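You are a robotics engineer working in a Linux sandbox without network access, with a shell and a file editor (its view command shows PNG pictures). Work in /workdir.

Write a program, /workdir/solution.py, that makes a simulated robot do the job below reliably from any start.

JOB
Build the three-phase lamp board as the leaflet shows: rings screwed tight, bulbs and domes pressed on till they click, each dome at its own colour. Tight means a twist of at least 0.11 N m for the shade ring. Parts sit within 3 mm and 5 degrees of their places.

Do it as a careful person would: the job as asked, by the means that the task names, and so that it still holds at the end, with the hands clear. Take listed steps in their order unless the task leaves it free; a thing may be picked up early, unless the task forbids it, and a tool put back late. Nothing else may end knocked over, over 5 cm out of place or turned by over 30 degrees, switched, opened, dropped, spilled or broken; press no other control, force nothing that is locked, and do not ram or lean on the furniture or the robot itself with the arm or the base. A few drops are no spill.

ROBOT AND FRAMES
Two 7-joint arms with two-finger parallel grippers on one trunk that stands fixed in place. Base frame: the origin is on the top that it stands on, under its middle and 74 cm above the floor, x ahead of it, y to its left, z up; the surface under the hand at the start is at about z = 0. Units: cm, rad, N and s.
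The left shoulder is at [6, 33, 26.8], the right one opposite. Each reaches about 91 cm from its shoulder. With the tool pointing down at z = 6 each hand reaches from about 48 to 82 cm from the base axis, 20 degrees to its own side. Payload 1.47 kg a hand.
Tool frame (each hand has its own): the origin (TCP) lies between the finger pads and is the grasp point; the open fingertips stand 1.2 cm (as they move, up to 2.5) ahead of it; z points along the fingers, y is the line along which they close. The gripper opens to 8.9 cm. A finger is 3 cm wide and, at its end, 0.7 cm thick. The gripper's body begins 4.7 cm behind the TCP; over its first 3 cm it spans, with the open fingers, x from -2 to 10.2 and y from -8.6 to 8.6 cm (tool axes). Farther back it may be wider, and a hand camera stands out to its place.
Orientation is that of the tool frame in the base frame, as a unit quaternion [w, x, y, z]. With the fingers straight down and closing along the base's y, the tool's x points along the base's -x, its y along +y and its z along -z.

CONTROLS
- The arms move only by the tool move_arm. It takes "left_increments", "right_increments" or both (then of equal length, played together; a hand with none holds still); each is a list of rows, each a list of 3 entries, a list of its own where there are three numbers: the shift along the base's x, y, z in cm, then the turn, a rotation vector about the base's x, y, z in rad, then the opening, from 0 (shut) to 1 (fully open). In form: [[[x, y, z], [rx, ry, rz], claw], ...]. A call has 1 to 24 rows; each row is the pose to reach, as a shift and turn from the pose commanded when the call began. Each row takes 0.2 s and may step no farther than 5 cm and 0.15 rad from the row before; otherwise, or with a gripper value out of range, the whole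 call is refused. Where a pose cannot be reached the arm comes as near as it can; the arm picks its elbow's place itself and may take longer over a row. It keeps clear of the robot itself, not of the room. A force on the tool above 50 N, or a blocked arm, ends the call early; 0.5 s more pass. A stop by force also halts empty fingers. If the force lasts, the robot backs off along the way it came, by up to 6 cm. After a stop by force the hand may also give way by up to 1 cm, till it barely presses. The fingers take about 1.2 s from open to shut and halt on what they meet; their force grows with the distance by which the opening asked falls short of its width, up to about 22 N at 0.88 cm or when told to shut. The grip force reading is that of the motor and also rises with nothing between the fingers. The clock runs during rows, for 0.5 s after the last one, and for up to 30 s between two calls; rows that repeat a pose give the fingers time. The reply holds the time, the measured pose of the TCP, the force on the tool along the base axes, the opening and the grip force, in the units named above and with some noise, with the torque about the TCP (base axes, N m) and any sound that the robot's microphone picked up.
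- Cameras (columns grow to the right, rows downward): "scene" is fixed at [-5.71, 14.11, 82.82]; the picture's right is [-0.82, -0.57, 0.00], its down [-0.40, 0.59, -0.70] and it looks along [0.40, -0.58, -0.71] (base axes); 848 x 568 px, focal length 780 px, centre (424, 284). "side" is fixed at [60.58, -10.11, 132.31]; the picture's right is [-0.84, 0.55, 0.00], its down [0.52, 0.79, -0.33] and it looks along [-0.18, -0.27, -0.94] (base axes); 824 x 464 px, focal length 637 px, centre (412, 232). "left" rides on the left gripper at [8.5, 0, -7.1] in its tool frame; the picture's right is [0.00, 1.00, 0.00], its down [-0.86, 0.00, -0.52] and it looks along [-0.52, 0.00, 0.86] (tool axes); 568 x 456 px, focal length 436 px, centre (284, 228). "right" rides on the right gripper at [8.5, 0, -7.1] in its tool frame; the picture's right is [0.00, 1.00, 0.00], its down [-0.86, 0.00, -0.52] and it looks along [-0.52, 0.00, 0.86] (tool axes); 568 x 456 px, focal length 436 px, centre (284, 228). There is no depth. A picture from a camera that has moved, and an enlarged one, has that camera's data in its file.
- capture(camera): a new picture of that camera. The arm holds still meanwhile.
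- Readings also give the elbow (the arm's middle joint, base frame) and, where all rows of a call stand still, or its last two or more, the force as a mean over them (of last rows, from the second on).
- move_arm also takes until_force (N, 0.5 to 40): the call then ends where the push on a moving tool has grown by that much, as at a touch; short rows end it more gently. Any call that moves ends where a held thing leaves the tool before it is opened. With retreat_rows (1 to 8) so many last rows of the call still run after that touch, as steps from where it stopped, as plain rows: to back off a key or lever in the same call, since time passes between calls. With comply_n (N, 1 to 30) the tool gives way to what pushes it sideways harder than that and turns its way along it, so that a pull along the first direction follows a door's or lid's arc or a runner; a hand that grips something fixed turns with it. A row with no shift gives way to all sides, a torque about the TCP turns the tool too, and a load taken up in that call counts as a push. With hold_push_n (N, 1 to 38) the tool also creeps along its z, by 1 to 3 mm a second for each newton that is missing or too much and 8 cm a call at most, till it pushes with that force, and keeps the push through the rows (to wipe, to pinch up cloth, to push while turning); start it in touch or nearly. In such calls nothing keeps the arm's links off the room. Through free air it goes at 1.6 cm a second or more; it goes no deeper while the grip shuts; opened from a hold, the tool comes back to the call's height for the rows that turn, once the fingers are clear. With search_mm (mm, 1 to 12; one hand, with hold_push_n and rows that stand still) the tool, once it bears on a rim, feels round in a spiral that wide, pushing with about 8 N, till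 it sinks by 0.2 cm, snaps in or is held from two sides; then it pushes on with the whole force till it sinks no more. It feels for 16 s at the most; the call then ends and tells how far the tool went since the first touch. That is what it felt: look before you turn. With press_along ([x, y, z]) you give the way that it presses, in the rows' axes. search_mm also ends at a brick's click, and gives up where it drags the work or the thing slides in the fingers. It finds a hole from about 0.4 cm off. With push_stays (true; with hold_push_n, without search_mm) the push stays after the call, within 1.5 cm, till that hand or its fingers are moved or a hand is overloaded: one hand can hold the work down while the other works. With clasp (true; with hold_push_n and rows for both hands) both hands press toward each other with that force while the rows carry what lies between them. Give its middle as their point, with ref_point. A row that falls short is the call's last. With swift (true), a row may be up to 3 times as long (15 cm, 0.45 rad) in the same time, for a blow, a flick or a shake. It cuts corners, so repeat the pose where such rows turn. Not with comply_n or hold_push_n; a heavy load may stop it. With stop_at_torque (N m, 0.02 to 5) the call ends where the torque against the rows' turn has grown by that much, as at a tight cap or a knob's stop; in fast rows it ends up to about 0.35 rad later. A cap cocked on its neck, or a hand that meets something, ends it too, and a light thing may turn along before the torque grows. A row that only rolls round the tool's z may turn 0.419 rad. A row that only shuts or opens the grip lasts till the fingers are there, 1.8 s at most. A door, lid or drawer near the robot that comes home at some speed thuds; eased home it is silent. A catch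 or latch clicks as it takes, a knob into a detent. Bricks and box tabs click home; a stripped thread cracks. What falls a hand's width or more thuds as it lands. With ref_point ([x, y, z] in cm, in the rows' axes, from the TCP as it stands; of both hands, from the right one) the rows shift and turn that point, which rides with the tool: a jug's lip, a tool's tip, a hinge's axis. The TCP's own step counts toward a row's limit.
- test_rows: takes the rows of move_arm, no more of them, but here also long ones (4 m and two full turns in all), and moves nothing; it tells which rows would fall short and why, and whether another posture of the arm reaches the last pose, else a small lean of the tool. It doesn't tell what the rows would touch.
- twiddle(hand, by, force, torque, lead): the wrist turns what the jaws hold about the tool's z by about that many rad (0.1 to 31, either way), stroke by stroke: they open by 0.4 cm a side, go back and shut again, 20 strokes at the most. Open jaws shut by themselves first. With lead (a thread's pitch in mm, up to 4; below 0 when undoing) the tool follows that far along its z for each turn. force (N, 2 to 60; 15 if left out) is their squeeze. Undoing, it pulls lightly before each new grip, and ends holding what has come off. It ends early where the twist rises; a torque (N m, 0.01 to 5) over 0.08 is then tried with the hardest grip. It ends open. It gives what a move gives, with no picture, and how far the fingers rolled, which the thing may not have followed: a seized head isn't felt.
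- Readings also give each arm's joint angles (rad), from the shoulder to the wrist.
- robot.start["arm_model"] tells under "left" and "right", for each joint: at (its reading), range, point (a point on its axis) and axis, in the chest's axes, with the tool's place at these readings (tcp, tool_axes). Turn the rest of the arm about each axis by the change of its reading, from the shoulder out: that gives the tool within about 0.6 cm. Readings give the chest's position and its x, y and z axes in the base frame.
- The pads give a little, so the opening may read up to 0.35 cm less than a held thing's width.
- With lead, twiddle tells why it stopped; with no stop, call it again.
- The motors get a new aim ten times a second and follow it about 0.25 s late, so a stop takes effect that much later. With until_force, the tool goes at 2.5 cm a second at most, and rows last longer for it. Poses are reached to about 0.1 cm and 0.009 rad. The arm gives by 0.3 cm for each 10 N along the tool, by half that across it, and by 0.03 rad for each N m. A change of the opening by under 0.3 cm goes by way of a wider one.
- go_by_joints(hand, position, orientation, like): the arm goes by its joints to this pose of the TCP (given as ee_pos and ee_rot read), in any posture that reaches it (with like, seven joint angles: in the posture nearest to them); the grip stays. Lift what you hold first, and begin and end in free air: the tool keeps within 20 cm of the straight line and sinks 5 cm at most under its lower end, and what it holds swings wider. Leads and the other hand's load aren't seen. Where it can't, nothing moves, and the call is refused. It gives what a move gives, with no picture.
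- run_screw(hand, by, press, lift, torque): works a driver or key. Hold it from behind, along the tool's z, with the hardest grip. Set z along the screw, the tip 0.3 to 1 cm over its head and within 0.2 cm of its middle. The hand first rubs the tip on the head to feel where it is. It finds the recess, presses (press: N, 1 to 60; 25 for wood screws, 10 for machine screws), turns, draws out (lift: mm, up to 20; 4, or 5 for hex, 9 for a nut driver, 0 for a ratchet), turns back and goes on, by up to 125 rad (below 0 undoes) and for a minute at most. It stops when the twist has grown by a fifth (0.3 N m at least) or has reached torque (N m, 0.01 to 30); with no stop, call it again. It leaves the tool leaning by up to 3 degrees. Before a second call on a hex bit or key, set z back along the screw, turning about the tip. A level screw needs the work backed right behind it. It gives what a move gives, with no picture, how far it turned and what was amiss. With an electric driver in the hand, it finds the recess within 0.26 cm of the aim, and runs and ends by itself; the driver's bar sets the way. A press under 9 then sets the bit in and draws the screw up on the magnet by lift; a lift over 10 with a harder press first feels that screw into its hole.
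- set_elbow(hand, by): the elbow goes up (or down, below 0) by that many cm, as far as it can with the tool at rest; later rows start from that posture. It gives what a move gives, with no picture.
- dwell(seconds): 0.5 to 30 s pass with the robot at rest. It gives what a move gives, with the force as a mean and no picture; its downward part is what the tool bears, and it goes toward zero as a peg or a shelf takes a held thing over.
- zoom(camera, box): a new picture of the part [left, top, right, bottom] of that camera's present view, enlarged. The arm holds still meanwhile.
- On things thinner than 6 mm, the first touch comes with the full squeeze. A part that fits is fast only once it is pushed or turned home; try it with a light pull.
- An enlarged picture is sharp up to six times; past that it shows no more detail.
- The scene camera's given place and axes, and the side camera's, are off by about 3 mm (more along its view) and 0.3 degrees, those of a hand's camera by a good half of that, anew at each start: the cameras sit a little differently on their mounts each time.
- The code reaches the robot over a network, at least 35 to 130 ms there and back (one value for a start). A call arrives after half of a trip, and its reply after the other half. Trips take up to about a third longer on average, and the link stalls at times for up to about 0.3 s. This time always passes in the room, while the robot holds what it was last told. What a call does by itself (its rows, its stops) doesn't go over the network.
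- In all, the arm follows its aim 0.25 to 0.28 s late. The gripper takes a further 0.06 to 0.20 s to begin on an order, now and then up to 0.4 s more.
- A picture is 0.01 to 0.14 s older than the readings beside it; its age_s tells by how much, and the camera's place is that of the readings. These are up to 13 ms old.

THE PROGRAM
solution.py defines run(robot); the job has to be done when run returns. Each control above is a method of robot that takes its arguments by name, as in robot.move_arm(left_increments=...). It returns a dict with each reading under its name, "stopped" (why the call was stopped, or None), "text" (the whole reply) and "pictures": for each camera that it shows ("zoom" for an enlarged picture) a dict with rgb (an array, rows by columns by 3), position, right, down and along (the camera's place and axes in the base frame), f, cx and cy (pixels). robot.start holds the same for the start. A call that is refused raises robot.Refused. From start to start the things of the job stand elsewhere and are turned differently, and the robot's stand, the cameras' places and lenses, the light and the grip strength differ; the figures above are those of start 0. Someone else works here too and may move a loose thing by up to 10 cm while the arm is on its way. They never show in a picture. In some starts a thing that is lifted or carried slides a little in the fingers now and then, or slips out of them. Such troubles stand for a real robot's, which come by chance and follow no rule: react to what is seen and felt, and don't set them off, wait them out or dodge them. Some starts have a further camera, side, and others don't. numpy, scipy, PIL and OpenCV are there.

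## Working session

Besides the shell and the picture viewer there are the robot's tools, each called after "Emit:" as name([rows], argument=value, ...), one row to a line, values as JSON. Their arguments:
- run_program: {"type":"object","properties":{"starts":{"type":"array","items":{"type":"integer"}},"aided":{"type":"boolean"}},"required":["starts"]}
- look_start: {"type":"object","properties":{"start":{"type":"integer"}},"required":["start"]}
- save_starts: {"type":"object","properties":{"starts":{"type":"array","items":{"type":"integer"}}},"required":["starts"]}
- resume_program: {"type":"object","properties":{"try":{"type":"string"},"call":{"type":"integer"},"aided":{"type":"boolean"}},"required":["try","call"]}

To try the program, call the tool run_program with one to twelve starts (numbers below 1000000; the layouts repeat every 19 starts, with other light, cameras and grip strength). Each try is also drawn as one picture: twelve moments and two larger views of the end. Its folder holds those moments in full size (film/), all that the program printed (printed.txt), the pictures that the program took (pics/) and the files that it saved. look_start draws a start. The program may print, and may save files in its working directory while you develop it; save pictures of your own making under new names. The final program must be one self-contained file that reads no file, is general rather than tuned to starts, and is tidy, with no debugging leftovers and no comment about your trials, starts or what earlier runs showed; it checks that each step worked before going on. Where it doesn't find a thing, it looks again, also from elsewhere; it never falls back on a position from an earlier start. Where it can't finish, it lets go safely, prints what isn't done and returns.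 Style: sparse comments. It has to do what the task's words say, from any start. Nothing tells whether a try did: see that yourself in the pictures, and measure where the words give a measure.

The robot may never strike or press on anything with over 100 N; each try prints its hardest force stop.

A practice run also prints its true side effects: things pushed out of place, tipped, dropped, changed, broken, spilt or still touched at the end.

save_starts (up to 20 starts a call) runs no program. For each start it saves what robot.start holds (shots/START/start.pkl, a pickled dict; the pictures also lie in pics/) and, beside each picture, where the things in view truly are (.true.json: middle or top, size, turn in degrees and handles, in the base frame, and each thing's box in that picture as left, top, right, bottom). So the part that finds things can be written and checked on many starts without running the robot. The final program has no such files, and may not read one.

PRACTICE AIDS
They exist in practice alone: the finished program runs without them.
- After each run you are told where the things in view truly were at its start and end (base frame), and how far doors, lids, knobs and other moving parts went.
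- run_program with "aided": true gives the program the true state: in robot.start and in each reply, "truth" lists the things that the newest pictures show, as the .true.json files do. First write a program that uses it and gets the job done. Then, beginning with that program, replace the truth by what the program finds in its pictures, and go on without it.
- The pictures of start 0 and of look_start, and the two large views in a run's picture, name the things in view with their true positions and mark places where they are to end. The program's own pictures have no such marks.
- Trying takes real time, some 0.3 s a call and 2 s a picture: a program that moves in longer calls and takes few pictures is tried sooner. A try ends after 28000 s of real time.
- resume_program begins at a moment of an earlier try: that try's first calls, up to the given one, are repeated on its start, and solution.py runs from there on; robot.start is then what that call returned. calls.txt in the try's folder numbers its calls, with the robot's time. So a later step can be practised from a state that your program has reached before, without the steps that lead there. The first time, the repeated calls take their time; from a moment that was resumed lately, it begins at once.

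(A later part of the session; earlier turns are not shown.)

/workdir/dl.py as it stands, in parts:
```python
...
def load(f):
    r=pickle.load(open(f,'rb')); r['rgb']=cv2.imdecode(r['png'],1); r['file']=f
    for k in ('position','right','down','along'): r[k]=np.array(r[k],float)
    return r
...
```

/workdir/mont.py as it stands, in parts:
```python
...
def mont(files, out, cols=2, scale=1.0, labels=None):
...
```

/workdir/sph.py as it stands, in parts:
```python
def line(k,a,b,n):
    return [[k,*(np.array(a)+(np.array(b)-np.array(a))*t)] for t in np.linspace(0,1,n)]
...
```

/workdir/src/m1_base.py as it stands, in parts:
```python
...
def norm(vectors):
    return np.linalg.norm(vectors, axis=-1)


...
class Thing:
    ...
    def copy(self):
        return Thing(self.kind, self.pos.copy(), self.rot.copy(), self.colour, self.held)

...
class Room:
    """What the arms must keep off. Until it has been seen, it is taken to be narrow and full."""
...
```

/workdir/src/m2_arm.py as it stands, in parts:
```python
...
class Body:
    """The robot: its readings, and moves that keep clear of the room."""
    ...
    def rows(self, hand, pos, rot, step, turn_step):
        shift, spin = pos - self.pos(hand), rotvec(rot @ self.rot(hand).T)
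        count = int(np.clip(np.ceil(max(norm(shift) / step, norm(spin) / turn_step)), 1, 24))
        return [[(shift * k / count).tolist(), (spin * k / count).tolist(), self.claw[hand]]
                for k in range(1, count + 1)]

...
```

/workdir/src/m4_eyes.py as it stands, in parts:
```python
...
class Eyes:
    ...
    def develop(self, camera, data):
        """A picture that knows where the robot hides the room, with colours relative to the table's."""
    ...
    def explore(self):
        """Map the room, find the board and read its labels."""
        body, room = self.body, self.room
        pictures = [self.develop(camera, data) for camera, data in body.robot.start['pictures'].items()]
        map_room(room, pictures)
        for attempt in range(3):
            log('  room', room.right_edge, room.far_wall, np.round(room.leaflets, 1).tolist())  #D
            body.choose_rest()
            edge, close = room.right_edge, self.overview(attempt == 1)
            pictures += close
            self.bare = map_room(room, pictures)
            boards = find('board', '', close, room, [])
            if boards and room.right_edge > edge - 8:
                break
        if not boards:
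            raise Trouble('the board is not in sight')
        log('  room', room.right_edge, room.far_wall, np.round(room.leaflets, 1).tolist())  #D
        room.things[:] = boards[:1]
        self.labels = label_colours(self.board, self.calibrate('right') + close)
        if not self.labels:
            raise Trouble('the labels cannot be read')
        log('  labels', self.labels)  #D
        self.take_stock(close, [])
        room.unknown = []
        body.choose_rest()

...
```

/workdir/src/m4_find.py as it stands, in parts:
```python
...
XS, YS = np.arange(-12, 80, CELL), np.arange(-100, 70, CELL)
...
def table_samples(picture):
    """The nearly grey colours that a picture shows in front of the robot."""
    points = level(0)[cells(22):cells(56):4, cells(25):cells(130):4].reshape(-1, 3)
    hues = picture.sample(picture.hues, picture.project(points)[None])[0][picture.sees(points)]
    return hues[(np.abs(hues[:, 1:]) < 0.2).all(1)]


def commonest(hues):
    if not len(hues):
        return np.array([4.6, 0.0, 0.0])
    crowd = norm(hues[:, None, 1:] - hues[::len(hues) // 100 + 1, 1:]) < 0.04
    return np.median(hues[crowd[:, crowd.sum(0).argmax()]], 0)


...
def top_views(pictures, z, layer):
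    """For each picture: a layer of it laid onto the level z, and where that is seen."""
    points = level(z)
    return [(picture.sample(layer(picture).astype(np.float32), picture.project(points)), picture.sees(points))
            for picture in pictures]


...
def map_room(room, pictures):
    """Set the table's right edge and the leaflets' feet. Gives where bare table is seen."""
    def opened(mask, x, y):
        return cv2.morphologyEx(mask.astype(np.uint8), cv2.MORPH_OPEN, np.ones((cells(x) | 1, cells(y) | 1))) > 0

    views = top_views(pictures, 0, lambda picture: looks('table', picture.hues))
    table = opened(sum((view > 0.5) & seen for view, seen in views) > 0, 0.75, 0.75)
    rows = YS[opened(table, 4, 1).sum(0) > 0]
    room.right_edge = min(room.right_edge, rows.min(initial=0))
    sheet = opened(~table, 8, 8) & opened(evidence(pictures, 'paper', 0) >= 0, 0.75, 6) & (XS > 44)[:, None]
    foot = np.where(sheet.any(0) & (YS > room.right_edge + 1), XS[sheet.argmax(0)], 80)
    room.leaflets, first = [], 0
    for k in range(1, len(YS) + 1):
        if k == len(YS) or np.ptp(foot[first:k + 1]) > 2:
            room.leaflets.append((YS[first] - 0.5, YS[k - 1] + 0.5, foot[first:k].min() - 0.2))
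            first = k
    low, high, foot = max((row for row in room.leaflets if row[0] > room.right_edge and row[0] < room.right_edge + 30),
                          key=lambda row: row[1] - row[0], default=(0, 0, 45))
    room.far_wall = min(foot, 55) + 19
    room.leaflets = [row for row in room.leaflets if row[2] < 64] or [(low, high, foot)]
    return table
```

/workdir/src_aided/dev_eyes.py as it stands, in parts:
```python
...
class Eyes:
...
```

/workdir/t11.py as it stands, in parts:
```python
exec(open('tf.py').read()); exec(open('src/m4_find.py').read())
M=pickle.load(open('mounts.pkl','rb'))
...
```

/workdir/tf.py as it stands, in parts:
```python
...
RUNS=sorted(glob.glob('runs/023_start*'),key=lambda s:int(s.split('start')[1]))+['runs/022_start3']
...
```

View /workdir/start0/pics/000_scene.png

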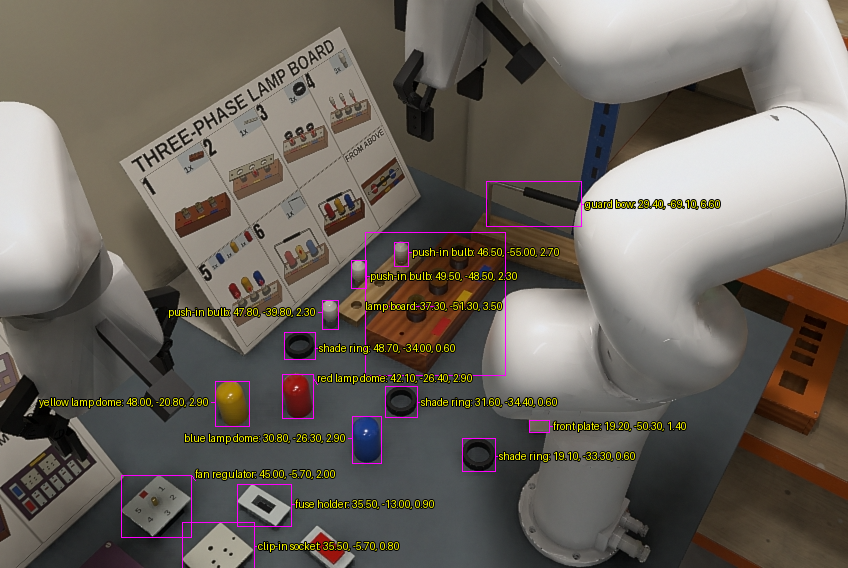

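```bash
cd /workdir && cat tf.py && cat t_plan.py | head -50 && cat mont.py dl.py && ls runs | tail -20 && ls runs/023_start0 | head -30
```

```text
# offline harness
import glob,pickle,time,sys,os
src=''.join(open(f'/workdir/src/{f}.py').read() for f in ['m1_base','dev_truth','m2_arm','m3_fit']+['m4_find','m4_eyes']+['m5_job'])
exec(compile(src,'all','exec'))
from dl import load,bgr
from mont import mont
RUNS=sorted(glob.glob('runs/023_start*'),key=lambda s:int(s.split('start')[1]))+['runs/022_start3']
def pic(r,mounts=None):
    p=Picture(r,None if mounts is None else mounts.get(r['camera'])); p.r=r
    if r['camera'] in HANDS:
        pos,rot,w,q=r['hands'][r['camera']]
        p.covers=[(Thing('hand',pos,rot),[faces(x) for x in finger_pieces(w)])]
    return p
def truths(r):
    out=[]
    for t in r['truth']:
        if t['name'] in KIND:
            th=as_thing(t); th.t=t
            if th.kind=='board': th.pos[2]=0
            out.append(th)
    return out
def draw(p,things,others=(),scale=2,crop=None):
    im=cv2.resize(np.ascontiguousarray(p.rgb[:,:,::-1]),None,fx=scale,fy=scale,interpolation=cv2.INTER_CUBIC)
    allp=[]
    for t in things:
        o=Outline(p,t,others)
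        if not len(o.local): continue
        off,sure=o.offsets(2); uv=(p.project(t.at(o.local))+0.5)*scale-0.5
        allp.append(uv)
        for q,d,s in zip(uv,off,sure):
            cv2.circle(im,(int(q[0]*16),int(q[1]*16)),12,(0,255,0) if s>0.5 and abs(d)<1.2 else (255,0,255),-1,cv2.LINE_AA,4)
    if crop and allp:
        c=np.vstack(allp).mean(0); h=crop*scale//2
        x0=int(np.clip(c[0]-h,0,im.shape[1]-2*h)); y0=int(np.clip(c[1]-h,0,im.shape[0]-2*h)); im=im[y0:y0+2*h,x0:x0+2*h]
    return im
import pickle,json,glob,time,sys
exec(open('src/m1_base.py').read()); exec(open('src/m2_arm.py').read())
np.set_printoptions(precision=2,suppress=True,linewidth=150)
KIND={'lamp board':'board','front plate':'plate','shade ring':'ring','push-in bulb':'bulb','guard bow':'bow','guard stand':'stand','red lamp dome':'dome','blue lamp dome':'dome','yellow lamp dome':'dome'}
EDGE={0:-77,1:-42,5:-42,6:-42,13:-42,14:-42,16:-42,4:-57,15:-57,9:-52,11:-47}
class Rb: pass
def setup(i):
    r=Rb(); r.start=pickle.load(open(f'shots/{i}/start.pkl','rb')); room=Room(); T={}
    for f in glob.glob(f'shots/{i}/pics/*.true.json'):
        d=json.load(open(f)); d=d if isinstance(d,list) else d['things']
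        for t in d: T[(t['name'],tuple(t['centre']))]=t
    room.right_edge=EDGE.get(i,-47); room.far_wall=73; room.leaflets=[(room.right_edge+6,room.right_edge+49,53.7)]
    for (n,c),t in T.items():
        if n in KIND: room.things.append(Thing(KIND[n],np.array([c[0],c[1],t['foot_top_z'][0]]),rz(np.radians(t['yaw']))))
        if n=='lamp board leaflet': room.leaflets=[(c[1]-21,c[1]+21,c[0]-9.65)]
    return Body(r,room),room
if __name__=='__main__':
  for i in range(19):
    b,room=setup(i); t0=time.time(); b.choose_rest(); out=[]
    for t in room.things:
        if t.kind=='stand': continue
        jobs=[(t.pos,{'plate':1.95,'ring':2.65,'bulb':4.8,'dome':4.4,'bow':13.1}[t.kind],{'plate':7.6,'ring':5.5,'bulb':3.6,'dome':5,'bow':3.5}[t.kind])] if t.kind!='board' else [(t.at([x,0,0]),7.3,4.9) for x in HOLDERS]
        for p,z,w in jobs:
            hs=heading_of(t.rot)+headings(2) if t.kind in('plate','bow') else headings(24)
            poses=[(p+z*UP,facing(h)) for h in hs]; s=''
            for h in HANDS:
                pl=b.plans(h,poses,w,rise=10.0,skip=[t],other=b.rest[OTHER[h]])
                s+=f'{h[0]}{len(set(x.choice for x in pl))}' +(f'({pl[0].score:.1f})' if pl else '')
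            out.append(t.kind+':'+s)
    print(i,round(time.time()-t0,1),' '.join(sorted(out)))
  print(b.rest)
import sys, cv2, numpy as np
def mont(files, out, cols=2, scale=1.0, labels=None):
    ims=[cv2.imread(f) if isinstance(f,str) else f for f in files]
    ims=[cv2.resize(i,None,fx=scale,fy=scale,interpolation=cv2.INTER_AREA if scale<1 else cv2.INTER_CUBIC) for i in ims]
    H=max(i.shape[0] for i in ims); W=max(i.shape[1] for i in ims)
    rows=(len(ims)+cols-1)//cols
    M=np.zeros((rows*H,cols*W,3),np.uint8)
    for k,i in enumerate(ims):
        r,c=divmod(k,cols); M[r*H:r*H+i.shape[0],c*W:c*W+i.shape[1]]=i
        l=labels[k] if labels else (files[k][-34:] if isinstance(files[k],str) else str(k))
        cv2.putText(M,l,(c*W+4,r*H+14),0,0.45,(0,255,0),1)
    cv2.imwrite(out,M)
if __name__=='__main__':
    mont(sys.argv[4:],sys.argv[1],int(sys.argv[2]),float(sys.argv[3]))
import pickle,cv2,glob,numpy as np
np.set_printoptions(precision=2,suppress=True,linewidth=170)
def load(f):
    r=pickle.load(open(f,'rb')); r['rgb']=cv2.imdecode(r['png'],1); r['file']=f
    for k in ('position','right','down','along'): r[k]=np.array(r[k],float)
    return r
def ray(p,u,v): d=p['along']+(u-p['cx'])/p['f']*p['right']+(v-p['cy'])/p['f']*p['down']; return d/np.linalg.norm(d)
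def proj(p,P):
    d=np.asarray(P)-p['position']; z=d@p['along']
    return np.stack([p['cx']+p['f']*(d@p['right'])/z, p['cy']+p['f']*(d@p['down'])/z],-1)
def tri(obs):
    A=np.zeros((3,3));b=np.zeros(3)
    for p,u,v in obs:
        d=ray(p,u,v); M=np.eye(3)-np.outer(d,d); A+=M; b+=M@p['position']
    return np.linalg.solve(A,b)
def bgr(p): return np.ascontiguousarray(p['rgb'][:,:,::-1])
015_start3
016_start3
017_start3
018_start3
019_start0
020_start3
021_start0
022_start3
023_start0
023_start1
023_start11
023_start13
023_start15
023_start16
023_start2
023_start4
023_start5
023_start6
023_start7
023_start9
calls.txt
d001_survey.pkl
d002_survey.pkl
d003_survey.pkl
d004_survey.pkl
d005_scene.pkl
d006_calib.pkl
d007_calib.pkl
d008_calib.pkl
d009_calib.pkl
d010_refine_plate.pkl
d011_held_plate.pkl
d012_refine_board.pkl
d013_held_plate.pkl
d014_entry_plate.pkl
d015_refine_board.pkl
d016_done_plate.pkl
d017_refine_ring.pkl
d018_held_ring.pkl
d019_heldz_ring.pkl
d020_refine_board.pkl
d021_held_ring.pkl
d022_heldz_ring.pkl
d023_entry_ring.pkl
d024_refine_board.pkl
d025_done_ring.pkl
d026_refine_board.pkl
d027_tight_ring.pkl
d028_refine_ring.pkl
d029_held_ring.pkl
```

```bash
cd /workdir && cat > t13.py <<'EOF'
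from tf import *
LAYOUTS=eval(open('src_aided/dev_eyes.py').readline().split('=',1)[1])
class Rb: pass
def mk(i):
    r=Rb(); r.start=pickle.load(open(f'shots/{i}/start.pkl','rb')); room=Room(); b=Body(r,room); e=Eyes(b,room)
    return r,room,b,e
def setstate(b,r):
    for h,(pos,rot,w,q) in r['hands'].items():
        b.state[h+'_ee_pos']=pos; b.state[h+'_ee_rot']=np.roll(Rotation.from_matrix(rot).as_quat(),1); b.state[h+'_gripper_width']=w; b.state[h+'_joint angles']=q
def topmap(pics,table,room,true):
    views=top_views(pics,0,lambda p:p.smooth)
    im=sum(v*s[...,None] for v,s in views)/np.maximum(1,sum(s for v,s in views))[...,None]
    im=np.clip(im*1.3,0,255).astype(np.uint8)[...,::-1].copy()
    im[table]=im[table]*0.6+np.array([0,70,0])
    def P(x,y): return (int((y-YS[0])/CELL),int((x-XS[0])/CELL))
    cv2.line(im,P(-12,room.right_edge),P(80,room.right_edge),(0,0,255),1)
    cv2.line(im,P(room.far_wall,-100),P(room.far_wall,70),(0,0,255),1)
    for lo,hi,f in room.leaflets: cv2.line(im,P(f,lo),P(f,hi),(0,0,255),2)
    lo,hi,f=true[2]; cv2.line(im,P(f,lo),P(f,hi),(255,255,0),1);cv2.line(im,P(-12,true[1]),P(80,true[1]),(255,255,0),1)
    return np.ascontiguousarray(im[::-1,::-1])
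if __name__=='__main__':
  ims=[];ims2=[]
  for i in range(19):
    r,room,b,e=mk(i); t0=time.time()
    pics=[e.develop(c,d) for c,d in r.start['pictures'].items()]
    tb=map_room(room,pics)
    print(i,list(r.start['pictures']),LAYOUTS[i][1:],'|',room.right_edge,room.far_wall,np.round(room.leaflets,0).tolist(),round(time.time()-t0,1))
    ims.append(topmap(pics,tb,room,LAYOUTS[i]))
    run=[x for x in RUNS if x.endswith(f'start{i}')]
    if run:
        for f in sorted(glob.glob(run[0]+'/d*_survey.pkl'))[:4]:
            d=load(f); setstate(b,d); pics.append(e.develop(d['camera'],d))
        tb=map_room(room,pics)
        print('      ->',room.right_edge,room.far_wall,np.round(room.leaflets,0).tolist())
        ims2.append(topmap(pics,tb,room,LAYOUTS[i]))
  mont(ims,'v/a.png',4,0.7); mont(ims2,'v/b.png',4,0.7)
EOF
python3 t13.py
```

```text
0 ['scene', 'right', 'left', 'side'] (-77, (-71.0, -28.0, 53.7)) | -76.5 72.55 [[-76.0, -74.0, 61.0], [-74.0, -72.0, 60.0], [-73.0, -72.0, 57.0], [-72.0, -70.0, 54.0], [-70.0, -28.0, 54.0], [-29.0, -27.0, 61.0], [-8.0, -7.0, 60.0], [-8.0, -6.0, 57.0], [-6.0, 1.0, 52.0], [0.0, 70.0, 44.0]] 1.1
      -> -76.75 72.55 [[-76.0, -74.0, 61.0], [-74.0, -72.0, 59.0], [-73.0, -72.0, 57.0], [-72.0, -70.0, 54.0], [-70.0, -28.0, 54.0], [-29.0, -28.0, 61.0], [-8.0, -7.0, 60.0], [-8.0, -6.0, 57.0], [-6.0, 1.0, 52.0], [0.0, 70.0, 44.0]]
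1 ['scene', 'right', 'left', 'side'] (-42, (-35.5, 6.5, 48.8)) | -41.5 67.8 [[-41.0, -39.0, 61.0], [-40.0, -38.0, 59.0], [-39.0, -36.0, 57.0], [-37.0, -36.0, 51.0], [-36.0, 7.0, 49.0], [28.0, 41.0, 46.0], [40.0, 70.0, 44.0]] 1.4
      -> -41.75 67.8 [[-41.0, -40.0, 62.0], [-40.0, -39.0, 60.0], [-40.0, -38.0, 57.0], [-39.0, -36.0, 57.0], [-37.0, -36.0, 51.0], [-36.0, 7.0, 49.0], [28.0, 41.0, 46.0], [40.0, 70.0, 44.0]]
2 ['scene', 'right', 'left', 'side'] (-47, (-40.5, 1.5, 53.8)) | -47.5 73.3 [[-44.0, -42.0, 62.0], [-43.0, -42.0, 58.0], [-42.0, -41.0, 56.0], [-42.0, 1.0, 54.0], [21.0, 61.0, 44.0], [60.0, 66.0, 53.0], [66.0, 68.0, 55.0], [67.0, 70.0, 59.0], [69.0, 70.0, 62.0]] 1.6
      -> -47.5 73.3 [[-44.0, -42.0, 62.0], [-43.0, -41.0, 57.0], [-42.0, 1.0, 54.0], [23.0, 28.0, 52.0], [28.0, 28.0, 48.0], [28.0, 61.0, 44.0], [60.0, 66.0, 53.0], [66.0, 68.0, 55.0], [67.0, 70.0, 59.0], [69.0, 70.0, 62.0]]
3 ['scene', 'right', 'left', 'side'] (-47, (-40.5, 1.5, 53.8)) | -46.75 73.55 [[-45.0, -44.0, 63.0], [-44.0, -42.0, 61.0], [-42.0, -41.0, 56.0], [-42.0, -21.0, 55.0], [24.0, 70.0, 44.0]] 1.5
      -> -46.75 73.55 [[-45.0, -44.0, 63.0], [-44.0, -42.0, 62.0], [-42.0, -41.0, 56.0], [-42.0, -21.0, 55.0], [28.0, 70.0, 44.0]]
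4 ['scene', 'right', 'left', 'side'] (-57, (-50.5, -8.5, 53.8)) | -56.75 72.8 [[-55.0, -54.0, 63.0], [-54.0, -52.0, 60.0], [-53.0, -51.0, 57.0], [-52.0, -8.0, 54.0], [13.0, 20.0, 52.0], [19.0, 20.0, 45.0], [20.0, 70.0, 44.0]] 1.5
      -> -57.0 72.8 [[-55.0, -54.0, 63.0], [-54.0, -52.0, 60.0], [-53.0, -51.0, 57.0], [-52.0, -8.0, 54.0], [-9.0, -8.0, 64.0], [13.0, 20.0, 52.0], [19.0, 20.0, 45.0], [20.0, 70.0, 44.0]]
5 ['scene', 'right', 'left', 'side'] (-42, (-35.5, 6.5, 53.8)) | -41.5 72.8 [[-41.0, -37.0, 62.0], [-38.0, -36.0, 56.0], [-37.0, 7.0, 54.0], [28.0, 38.0, 52.0], [38.0, 68.0, 44.0], [67.0, 70.0, 53.0]] 1.1
      -> -41.75 72.8 [[-41.0, -37.0, 62.0], [-38.0, -36.0, 56.0], [-37.0, 7.0, 54.0], [28.0, 38.0, 52.0], [38.0, 68.0, 44.0], [67.0, 70.0, 53.0]]
6 ['scene', 'right', 'left', 'side'] (-42, (-34.6, 7.4, 48.8)) | -41.75 67.55 [[-41.0, -40.0, 49.0], [-40.0, -39.0, 60.0], [-40.0, -37.0, 58.0], [-38.0, -36.0, 52.0], [-36.0, -34.0, 49.0], [-35.0, 8.0, 49.0], [28.0, 65.0, 46.0], [64.0, 70.0, 46.0]] 1.4
      -> -41.75 67.55 [[-41.0, -40.0, 62.0], [-40.0, -38.0, 59.0], [-39.0, -36.0, 58.0], [-36.0, -35.0, 50.0], [-36.0, 8.0, 49.0], [28.0, 66.0, 46.0], [65.0, 70.0, 46.0]]
7 ['scene', 'right', 'left', 'side'] (-47, (-41.0, 2.0, 53.7)) | -47.0 73.05 [[-46.0, -43.0, 64.0], [-44.0, -42.0, 61.0], [-43.0, -41.0, 60.0], [-42.0, 2.0, 54.0], [23.0, 30.0, 53.0], [29.0, 70.0, 44.0]] 1.5
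      -> -47.0 73.05 [[-44.0, -42.0, 61.0], [-43.0, -41.0, 58.0], [-42.0, -40.0, 56.0], [-41.0, 2.0, 54.0], [23.0, 24.0, 64.0], [23.0, 30.0, 53.0], [30.0, 70.0, 44.0]]
8 ['scene', 'right', 'left', 'side'] (-47, (-41.0, 2.0, 53.7)) | -46.75 72.8 [[-43.0, -37.0, 58.0], [-38.0, 2.0, 54.0], [1.0, 2.0, 64.0], [23.0, 30.0, 53.0], [30.0, 64.0, 44.0], [63.0, 70.0, 52.0], [69.0, 70.0, 55.0]] 1.7
9 ['scene', 'right', 'left', 'side'] (-52, (-46.0, -3.0, 53.7)) | -51.5 72.8 [[-51.0, -49.0, 44.0], [-47.0, -44.0, 64.0], [-45.0, -44.0, 57.0], [-44.0, -43.0, 55.0], [-44.0, 0.0, 54.0], [18.0, 28.0, 53.0], [27.0, 39.0, 44.0], [38.0, 45.0, 49.0], [44.0, 46.0, 51.0], [45.0, 70.0, 44.0]] 1.6
      -> -51.75 72.8 [[-51.0, -49.0, 44.0], [-47.0, -44.0, 63.0], [-45.0, -43.0, 56.0], [-44.0, 0.0, 54.0], [18.0, 28.0, 53.0], [27.0, 39.0, 44.0], [38.0, 45.0, 49.0], [44.0, 46.0, 51.0], [45.0, 70.0, 44.0]]
10 ['scene', 'right', 'left', 'side'] (-47, (-41.0, 2.0, 53.7)) | -47.75 72.05 [[-42.0, -40.0, 57.0], [-41.0, -40.0, 55.0], [-40.0, 2.0, 53.0], [23.0, 24.0, 53.0], [24.0, 32.0, 53.0], [32.0, 70.0, 44.0]] 1.5
11 ['scene', 'right', 'left', 'side'] (-47, (-36.0, 6.0, 47.6)) | -46.75 66.55 [[-43.0, -41.0, 64.0], [-42.0, -40.0, 61.0], [-41.0, -39.0, 59.0], [-40.0, -37.0, 57.0], [-38.0, -36.0, 50.0], [-37.0, 6.0, 48.0], [23.0, 68.0, 47.0], [68.0, 69.0, 49.0], [68.0, 70.0, 54.0]] 1.3
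      -> -46.75 66.55 [[-43.0, -41.0, 64.0], [-42.0, -40.0, 61.0], [-41.0, -39.0, 58.0], [-40.0, -37.0, 57.0], [-38.0, -36.0, 50.0], [-37.0, 6.0, 48.0], [23.0, 68.0, 47.0], [68.0, 69.0, 49.0], [68.0, 70.0, 54.0]]
12 ['scene', 'right', 'left', 'side'] (-47, (-41.0, 2.0, 53.7)) | -47.75 71.8 [[-47.0, -45.0, 58.0], [-46.0, -44.0, 55.0], [-44.0, -0.0, 53.0], [23.0, 37.0, 52.0], [36.0, 40.0, 46.0], [39.0, 70.0, 44.0]] 1.6
13 ['scene', 'right', 'left', 'side'] (-42, (-35.2, 6.8, 48.2)) | -41.75 67.55 [[-41.0, -40.0, 63.0], [-40.0, -39.0, 59.0], [-40.0, -36.0, 58.0], [-37.0, -36.0, 50.0], [-36.0, 7.0, 49.0], [28.0, 38.0, 46.0], [37.0, 70.0, 44.0]] 1.3
      -> -42.0 67.55 [[-41.0, -40.0, 63.0], [-40.0, -39.0, 59.0], [-40.0, -38.0, 56.0], [-39.0, -37.0, 55.0], [-38.0, -35.0, 50.0], [-36.0, 7.0, 49.0], [28.0, 38.0, 46.0], [37.0, 70.0, 44.0]]
14 ['scene', 'right', 'left', 'side'] (-42, (-35.5, 6.5, 48.8)) | -80.75 63.05 [[-80.0, -45.0, 44.0], [-46.0, -41.0, 55.0], [-42.0, -40.0, 59.0], [-41.0, -38.0, 53.0], [-39.0, -36.0, 50.0], [-36.0, 7.0, 49.0], [28.0, 47.0, 47.0], [46.0, 70.0, 44.0]] 1.6
15 ['scene', 'right', 'left', 'side'] (-57, (-47.0, -5.0, 52.4)) | -57.0 71.55 [[-51.0, -50.0, 63.0], [-51.0, -49.0, 60.0], [-50.0, -48.0, 56.0], [-49.0, -47.0, 54.0], [-48.0, -5.0, 53.0], [13.0, 24.0, 52.0], [23.0, 36.0, 44.0], [35.0, 42.0, 52.0], [41.0, 51.0, 44.0], [50.0, 59.0, 51.0], [58.0, 61.0, 49.0], [60.0, 70.0, 44.0]] 1.8
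      -> -57.0 71.55 [[-51.0, -50.0, 61.0], [-50.0, -49.0, 59.0], [-50.0, -48.0, 57.0], [-49.0, -47.0, 54.0], [-48.0, -5.0, 53.0], [13.0, 24.0, 52.0], [23.0, 36.0, 44.0], [35.0, 42.0, 52.0], [41.0, 51.0, 44.0], [50.0, 59.0, 51.0], [58.0, 61.0, 49.0], [60.0, 70.0, 44.0]]
16 ['scene', 'right', 'left', 'side'] (-42, (-27.9, 14.1, 46.6)) | -41.75 65.8 [[-34.0, -32.0, 63.0], [-33.0, -32.0, 61.0], [-32.0, -31.0, 58.0], [-32.0, -29.0, 56.0], [-30.0, -28.0, 49.0], [-29.0, 14.0, 47.0], [13.0, 14.0, 55.0], [28.0, 70.0, 47.0]] 1.7
      -> -41.75 65.8 [[-34.0, -32.0, 63.0], [-33.0, -32.0, 61.0], [-33.0, -31.0, 58.0], [-32.0, -29.0, 56.0], [-30.0, -28.0, 49.0], [-29.0, 14.0, 47.0], [13.0, 14.0, 53.0], [28.0, 70.0, 47.0]]
17 ['scene', 'right', 'left', 'side'] (-47, (-39.5, 2.5, 53.9)) | -46.75 72.55 [[-43.0, -41.0, 60.0], [-42.0, -40.0, 58.0], [-41.0, -30.0, 55.0], [-30.0, 3.0, 54.0], [23.0, 31.0, 52.0], [30.0, 70.0, 44.0]] 1.4
18 ['scene', 'right', 'left', 'side'] (-47, (-42.1, -0.1, 53.0)) | -47.0 72.05 [[-46.0, -44.0, 62.0], [-44.0, -43.0, 56.0], [-44.0, -8.0, 53.0], [-9.0, 0.0, 53.0], [24.0, 34.0, 52.0], [33.0, 70.0, 44.0]] 1.2
```

View /workdir/v/a.png

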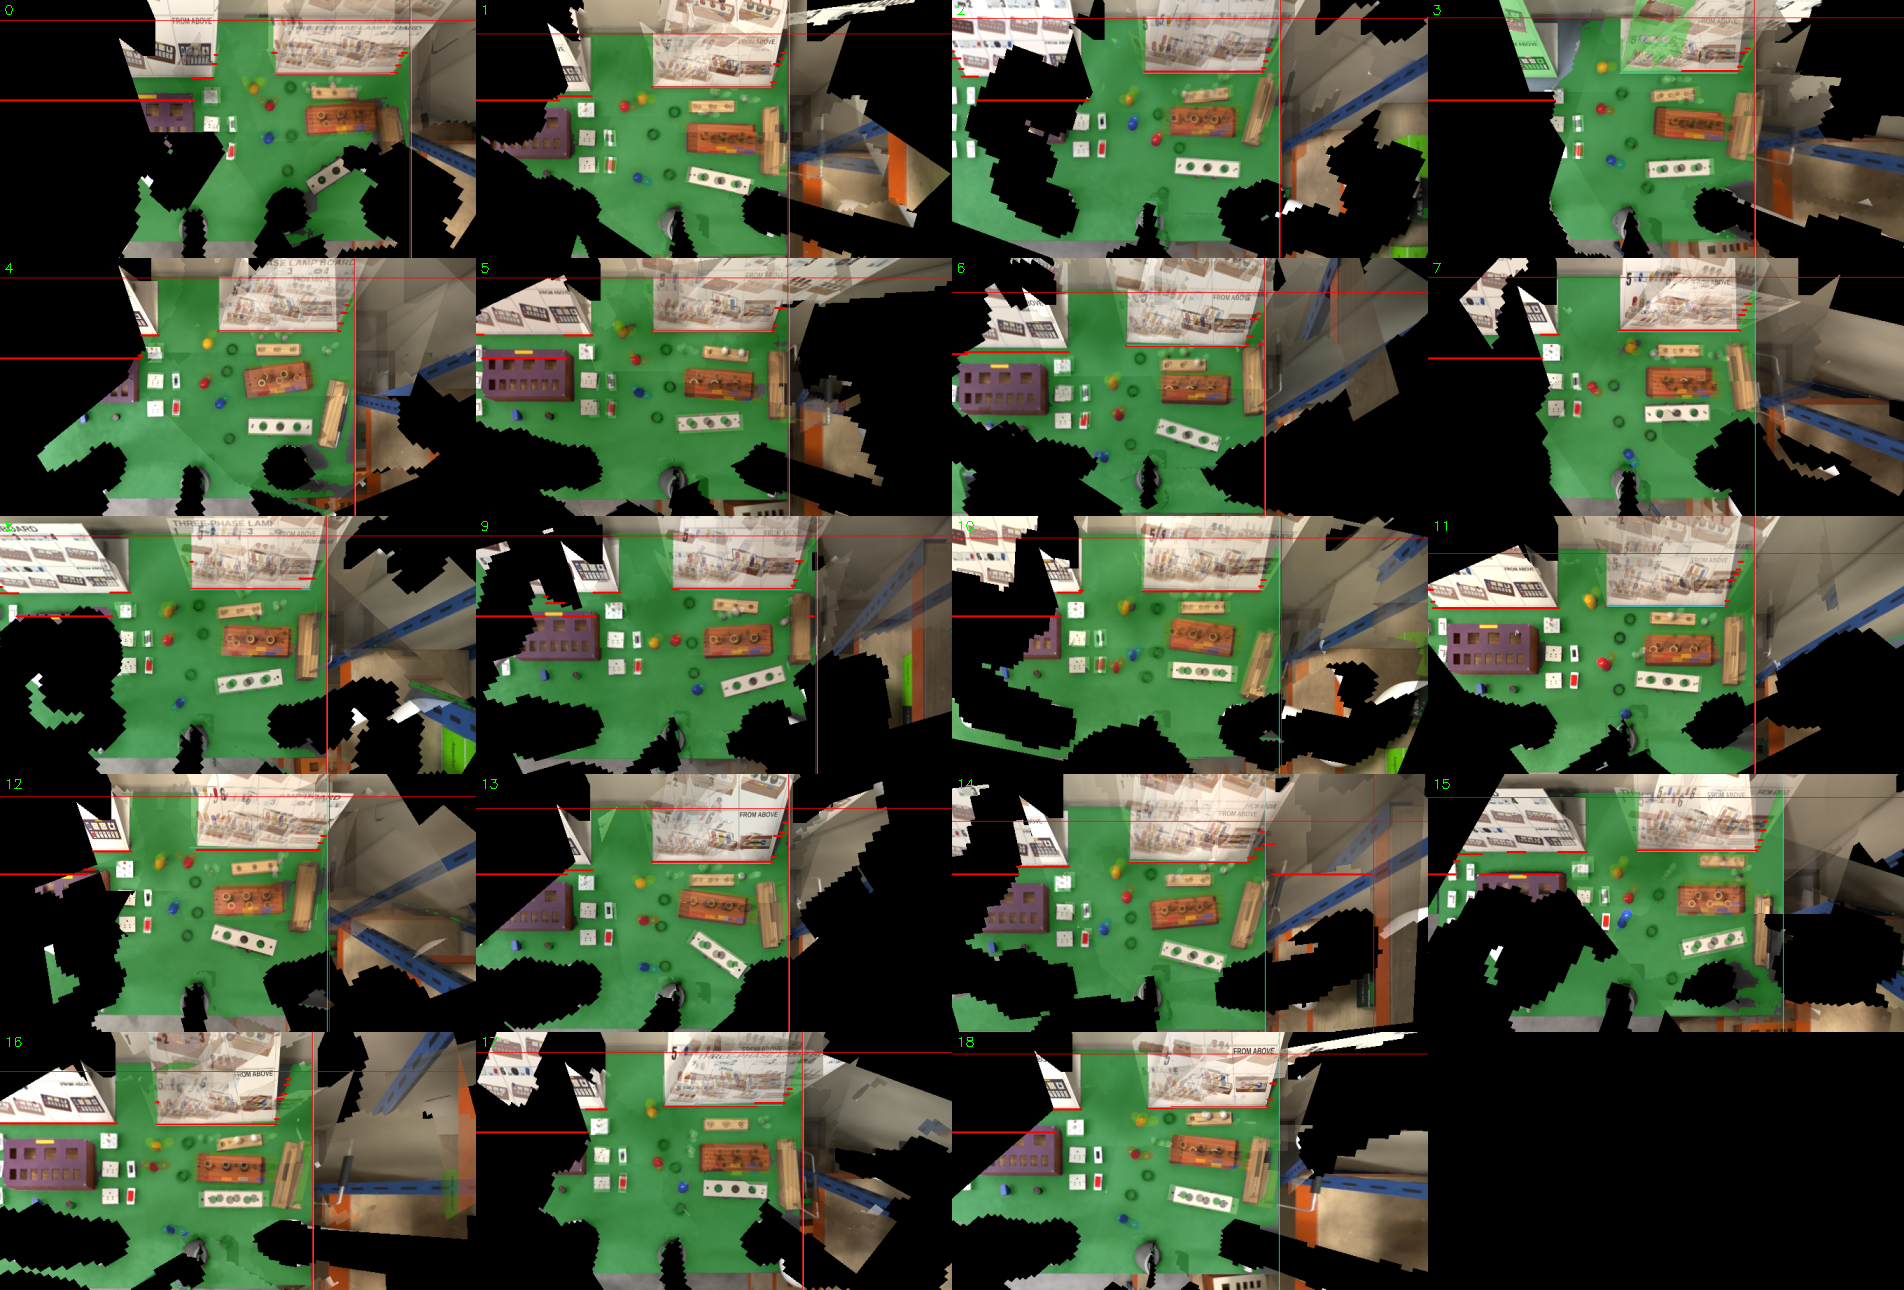

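```bash
cd /workdir && cat > t14.py <<'EOF'
from t13 import *
for i in range(19):
    r,room,b,e=mk(i); out=[]
    for c,d in r.start['pictures'].items():
        e.develop(c,d); s=e.greys[c][0]; m=commonest(s)
        out.append(f"{c}:{len(s)},{(norm(s[:,1:]-m[1:])<0.04).sum() if len(s) else 0} {m}")
    print(i,' '.join(out))
EOF
python3 t14.py; python3 mont.py v/a.png 4 0.6 shots/3/pics/*left.png shots/3/pics/*right.png shots/3/pics/*scene.png shots/3/pics/*side.png
```

```text
0 scene:979,846 [ 4.46 -0.05  0.02] right:354,273 [ 4.81 -0.01 -0.  ] left:286,224 [ 4.67 -0.06  0.02] side:1614,1323 [ 4.68 -0.03 -0.  ]
1 scene:1817,1265 [ 4.75 -0.06  0.  ] right:367,223 [ 4.61 -0.02  0.01] left:167,145 [ 4.74 -0.04  0.  ] side:2127,1435 [ 4.52 -0.03  0.01]
2 scene:1905,1368 [ 4.58 -0.05  0.03] right:376,170 [ 4.4  -0.05  0.04] left:124,115 [ 4.57 -0.06  0.03] side:2255,1666 [ 4.55 -0.06  0.07]
3 scene:1843,1397 [ 4.71 -0.07  0.03] right:142,81 [ 4.5  -0.01 -0.01] left:0,0 [4.6 0.  0. ] side:1940,1351 [ 4.44 -0.04  0.02]
4 scene:1725,1292 [ 4.38 -0.04  0.01] right:407,181 [ 4.83 -0.05  0.01] left:0,0 [4.6 0.  0. ] side:2434,1858 [ 4.75 -0.06  0.05]
5 scene:1878,1476 [ 4.43 -0.07  0.  ] right:164,144 [ 4.57 -0.02  0.01] left:147,146 [ 4.81 -0.02 -0.02] side:1943,1520 [ 4.4  -0.    0.01]
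6 scene:2050,1371 [ 4.44 -0.11  0.06] right:203,114 [ 4.62 -0.04  0.01] left:208,186 [ 4.88 -0.07  0.04] side:1704,1355 [ 4.51 -0.06  0.04]
7 scene:1559,1084 [ 4.75 -0.04  0.04] right:267,98 [ 4.56  0.01 -0.  ] left:385,328 [ 4.58 -0.04  0.03] side:2085,1522 [ 4.45 -0.03  0.01]
8 scene:2113,1476 [ 4.52 -0.08  0.02] right:272,149 [ 4.49  0.02 -0.01] left:375,321 [ 4.52 -0.04  0.  ] side:1490,1095 [ 4.57 -0.09  0.03]
9 scene:1763,1252 [ 4.41 -0.02  0.01] right:300,209 [ 4.49 -0.04  0.05] left:411,336 [ 4.57 -0.08  0.03] side:2046,1580 [ 4.46 -0.05  0.04]
10 scene:1696,1297 [ 4.64 -0.05 -0.03] right:349,218 [ 4.47 -0.05  0.01] left:405,343 [ 4.72 -0.03  0.01] side:2109,1578 [ 4.54 -0.03 -0.01]
11 scene:1377,725 [ 4.64 -0.07  0.02] right:312,214 [ 4.49 -0.02 -0.  ] left:148,127 [ 4.66 -0.04  0.01] side:2031,1482 [ 4.6  -0.03 -0.01]
12 scene:2013,1376 [ 4.5  -0.02  0.  ] right:458,332 [ 4.73 -0.03  0.  ] left:183,175 [ 4.87 -0.02  0.  ] side:1588,1173 [ 4.64 -0.06  0.02]
13 scene:1452,1079 [ 4.66 -0.05  0.02] right:251,171 [ 4.53 -0.09  0.05] left:168,149 [ 4.67 -0.06  0.03] side:1939,1452 [ 4.47 -0.06  0.05]
14 scene:1985,1257 [ 4.65 -0.04  0.03] right:267,227 [ 4.64 -0.01  0.  ] left:420,389 [ 4.7  -0.07  0.04] side:1890,1431 [ 4.43 -0.06  0.03]
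15 scene:1432,1142 [ 4.7  -0.03  0.02] right:415,173 [ 4.73 -0.02  0.02] left:418,355 [ 4.52 -0.03  0.  ] side:1632,1218 [ 4.45 -0.05  0.02]
16 scene:1622,1021 [ 4.56 -0.04 -0.  ] right:296,209 [ 4.54 -0.05  0.01] left:179,153 [ 4.61 -0.06  0.02] side:1799,1303 [ 4.66 -0.03  0.04]
17 scene:1596,1120 [ 4.61 -0.09  0.06] right:173,101 [ 4.57 -0.09  0.05] left:441,359 [ 4.61 -0.05  0.02] side:2031,1539 [ 4.45 -0.06  0.03]
18 scene:1528,1154 [ 4.76 -0.07  0.03] right:114,80 [ 4.53 -0.02  0.01] left:154,140 [ 4.83 -0.07  0.03] side:2177,1647 [ 4.66 -0.07  0.07]
```

View /workdir/v/a.png

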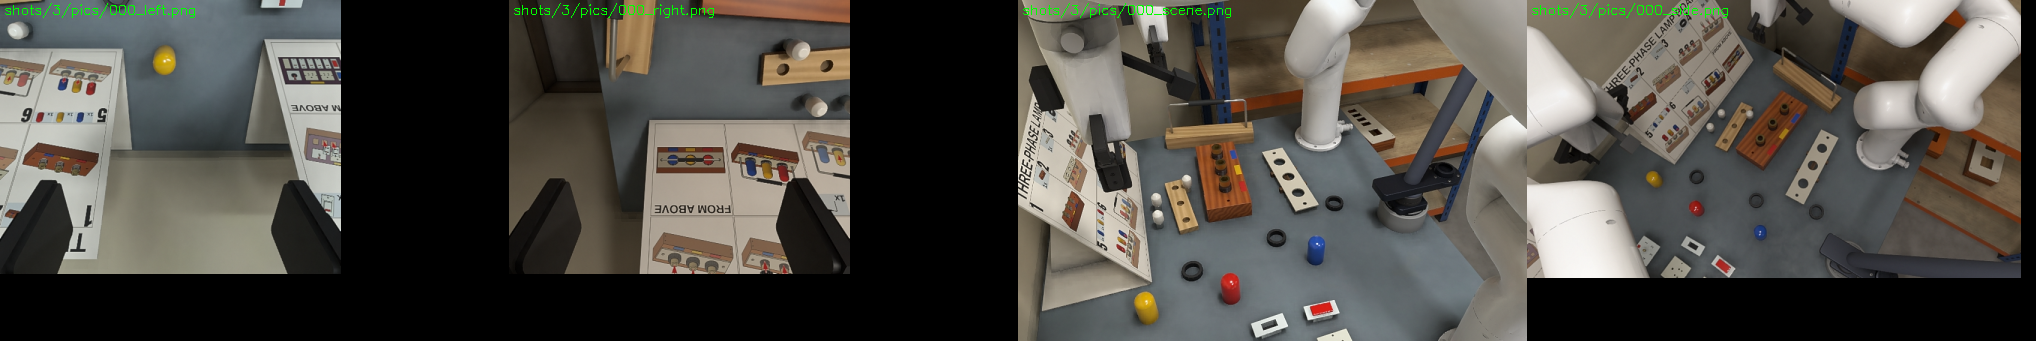

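```bash
cd /workdir && python3 - <<'EOF'
s=open('src/m4_find.py').read()
s=s.replace("""    rows = YS[opened(table, 4, 1).sum(0) > 0]
    room.right_edge = min(room.right_edge, rows.min(initial=0))
""","""    rows = np.r_[-200, YS[opened(table, 4, 1).any(0) & (YS < -30)], -30]
    room.right_edge = min(room.right_edge, rows[1:][np.diff(rows) > 3].max())
""")
s=s.replace("return np.array([4.6, 0.0, 0.0])","return np.array([4.6, -0.05, 0.02])")
open('src/m4_find.py','w').write(s)
s=open('src/m4_eyes.py').read()
s=s.replace("""body.robot.start['pictures'].items()]
        map_room""","""body.robot.start['pictures'].items()]
        pictures = [picture for picture in pictures if len(table_samples(picture)) > 60]
        map_room""")
open('src/m4_eyes.py','w').write(s)
s=open('t13.py').read()
s=s.replace("    tb=map_room(room,pics)\n    print(i,list(r.start['pictures'])","    pics=[p for p,c in zip(pics,r.start['pictures']) if len(table_samples(p))>60 and c not in sys.argv]\n    tb=map_room(room,pics)\n    print(i")
s=s.replace("np.round(room.leaflets,0).tolist()","np.round([l for l in room.leaflets if l[1]-l[0]>2.5 or l[2]<52],0).astype(int).tolist()")
open('t13.py','w').write(s)
EOF
python3 t13.py side
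```

```text
0 (-77, (-71.0, -28.0, 53.7)) | -76.5 72.55 [[-71, -28, 54], [-29, -22, 61], [-7, 1, 52], [0, 70, 44]] 1.0
      -> -76.75 72.55 [[-72, -28, 54], [-7, 1, 52], [0, 70, 44]]
1 (-42, (-35.5, 6.5, 48.8)) | -41.5 67.8 [[-39, -36, 58], [-37, -36, 51], [-36, 7, 49], [28, 36, 47], [35, 70, 44]] 0.9
      -> -41.75 67.8 [[-37, -36, 51], [-36, 7, 49], [28, 36, 47], [35, 70, 44]]
2 (-47, (-40.5, 1.5, 53.8)) | -47.5 73.3 [[-42, 1, 54], [21, 70, 44]] 0.9
      -> -47.5 73.3 [[-42, 1, 54], [23, 28, 52], [28, 28, 48], [28, 70, 44]]
3 (-47, (-40.5, 1.5, 53.8)) | -46.75 73.3 [[-46, -42, 64], [-42, 2, 54], [13, 14, 50], [14, 15, 48], [14, 16, 46], [15, 70, 44]] 0.8
      -> -46.75 73.3 [[-42, 2, 54], [9, 24, 64], [23, 28, 52], [28, 70, 44]]
4 (-57, (-50.5, -8.5, 53.8)) | -56.75 72.8 [[-51, -8, 54], [7, 10, 59], [11, 14, 55], [13, 16, 52], [15, 16, 50], [16, 20, 46], [19, 70, 44]] 0.6
      -> -57.0 72.8 [[-52, -8, 54], [6, 14, 64], [13, 18, 52], [18, 20, 45], [20, 70, 44]]
5 (-42, (-35.5, 6.5, 53.8)) | -41.5 72.55 [[-41, -38, 61], [-36, 7, 54], [28, 70, 44]] 0.8
      -> -41.75 72.8 [[-41, -37, 61], [-37, 7, 54], [28, 33, 52], [32, 70, 44]]
6 (-42, (-34.6, 7.4, 48.8)) | -41.75 67.55 [[-41, -40, 49], [-40, -37, 58], [-36, -34, 49], [-35, 8, 49], [28, 37, 48], [36, 70, 44]] 0.7
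      -> -41.75 67.55 [[-39, -36, 58], [-36, -35, 50], [-36, 8, 49], [28, 37, 48], [36, 70, 44]]
7 (-47, (-41.0, 2.0, 53.7)) | -46.75 73.05 [[-42, 2, 54], [23, 30, 53], [29, 70, 44]] 1.0
      -> -47.0 73.05 [[-42, 2, 54], [23, 30, 53], [30, 70, 44]]
8 (-47, (-41.0, 2.0, 53.7)) | -46.75 72.8 [[-42, 2, 54], [23, 30, 53], [30, 70, 44]] 0.9
9 (-52, (-46.0, -3.0, 53.7)) | -51.0 72.8 [[-50, -49, 44], [-47, -44, 64], [-44, 0, 54], [18, 29, 53], [28, 70, 44]] 1.0
      -> -51.75 72.8 [[-51, -49, 44], [-47, -44, 63], [-44, 0, 54], [18, 29, 53], [28, 70, 44]]
10 (-47, (-41.0, 2.0, 53.7)) | -47.75 72.05 [[-40, 2, 53], [23, 31, 53], [30, 70, 44]] 1.1
11 (-47, (-36.0, 6.0, 47.6)) | -46.5 66.55 [[-38, -37, 52], [-38, -36, 49], [-37, 6, 48], [23, 27, 47], [26, 70, 44]] 0.9
      -> -46.5 66.55 [[-40, -37, 57], [-38, -36, 50], [-37, 6, 48], [23, 28, 47], [28, 70, 44]]
12 (-47, (-41.0, 2.0, 53.7)) | -46.75 71.8 [[-45, -43, 44], [-44, 0, 53], [23, 34, 52], [33, 70, 44]] 1.1
13 (-42, (-35.2, 6.8, 48.2)) | -41.25 67.3 [[-40, -36, 58], [-37, -35, 50], [-36, 7, 48], [28, 33, 47], [32, 70, 44]] 0.7
      -> -41.75 67.3 [[-38, -35, 50], [-36, 7, 48], [28, 34, 47], [33, 70, 44]]
14 (-42, (-35.5, 6.5, 48.8)) | -41.75 67.55 [[-41, -38, 53], [-39, -36, 50], [-36, 7, 49], [28, 37, 47], [36, 70, 44]] 0.9
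15 (-57, (-47.0, -5.0, 52.4)) | -57.0 71.55 [[-48, -5, 53], [13, 20, 52], [19, 70, 44]] 0.7
      -> -57.0 71.55 [[-48, -5, 53], [13, 20, 52], [20, 70, 44]]
16 (-42, (-27.9, 14.1, 46.6)) | -41.75 65.8 [[-30, -28, 50], [-29, 14, 47], [28, 33, 48], [32, 70, 44]] 0.7
      -> -41.75 66.05 [[-30, -28, 50], [-29, 6, 47], [5, 14, 47], [28, 34, 48], [33, 70, 44]]
17 (-47, (-39.5, 2.5, 53.9)) | -46.75 72.55 [[-40, 3, 54], [23, 30, 52], [30, 70, 44]] 0.9
18 (-47, (-42.1, -0.1, 53.0)) | -47.0 72.05 [[-44, -8, 53], [-9, 0, 53], [24, 31, 52], [30, 70, 44]] 1.0
```

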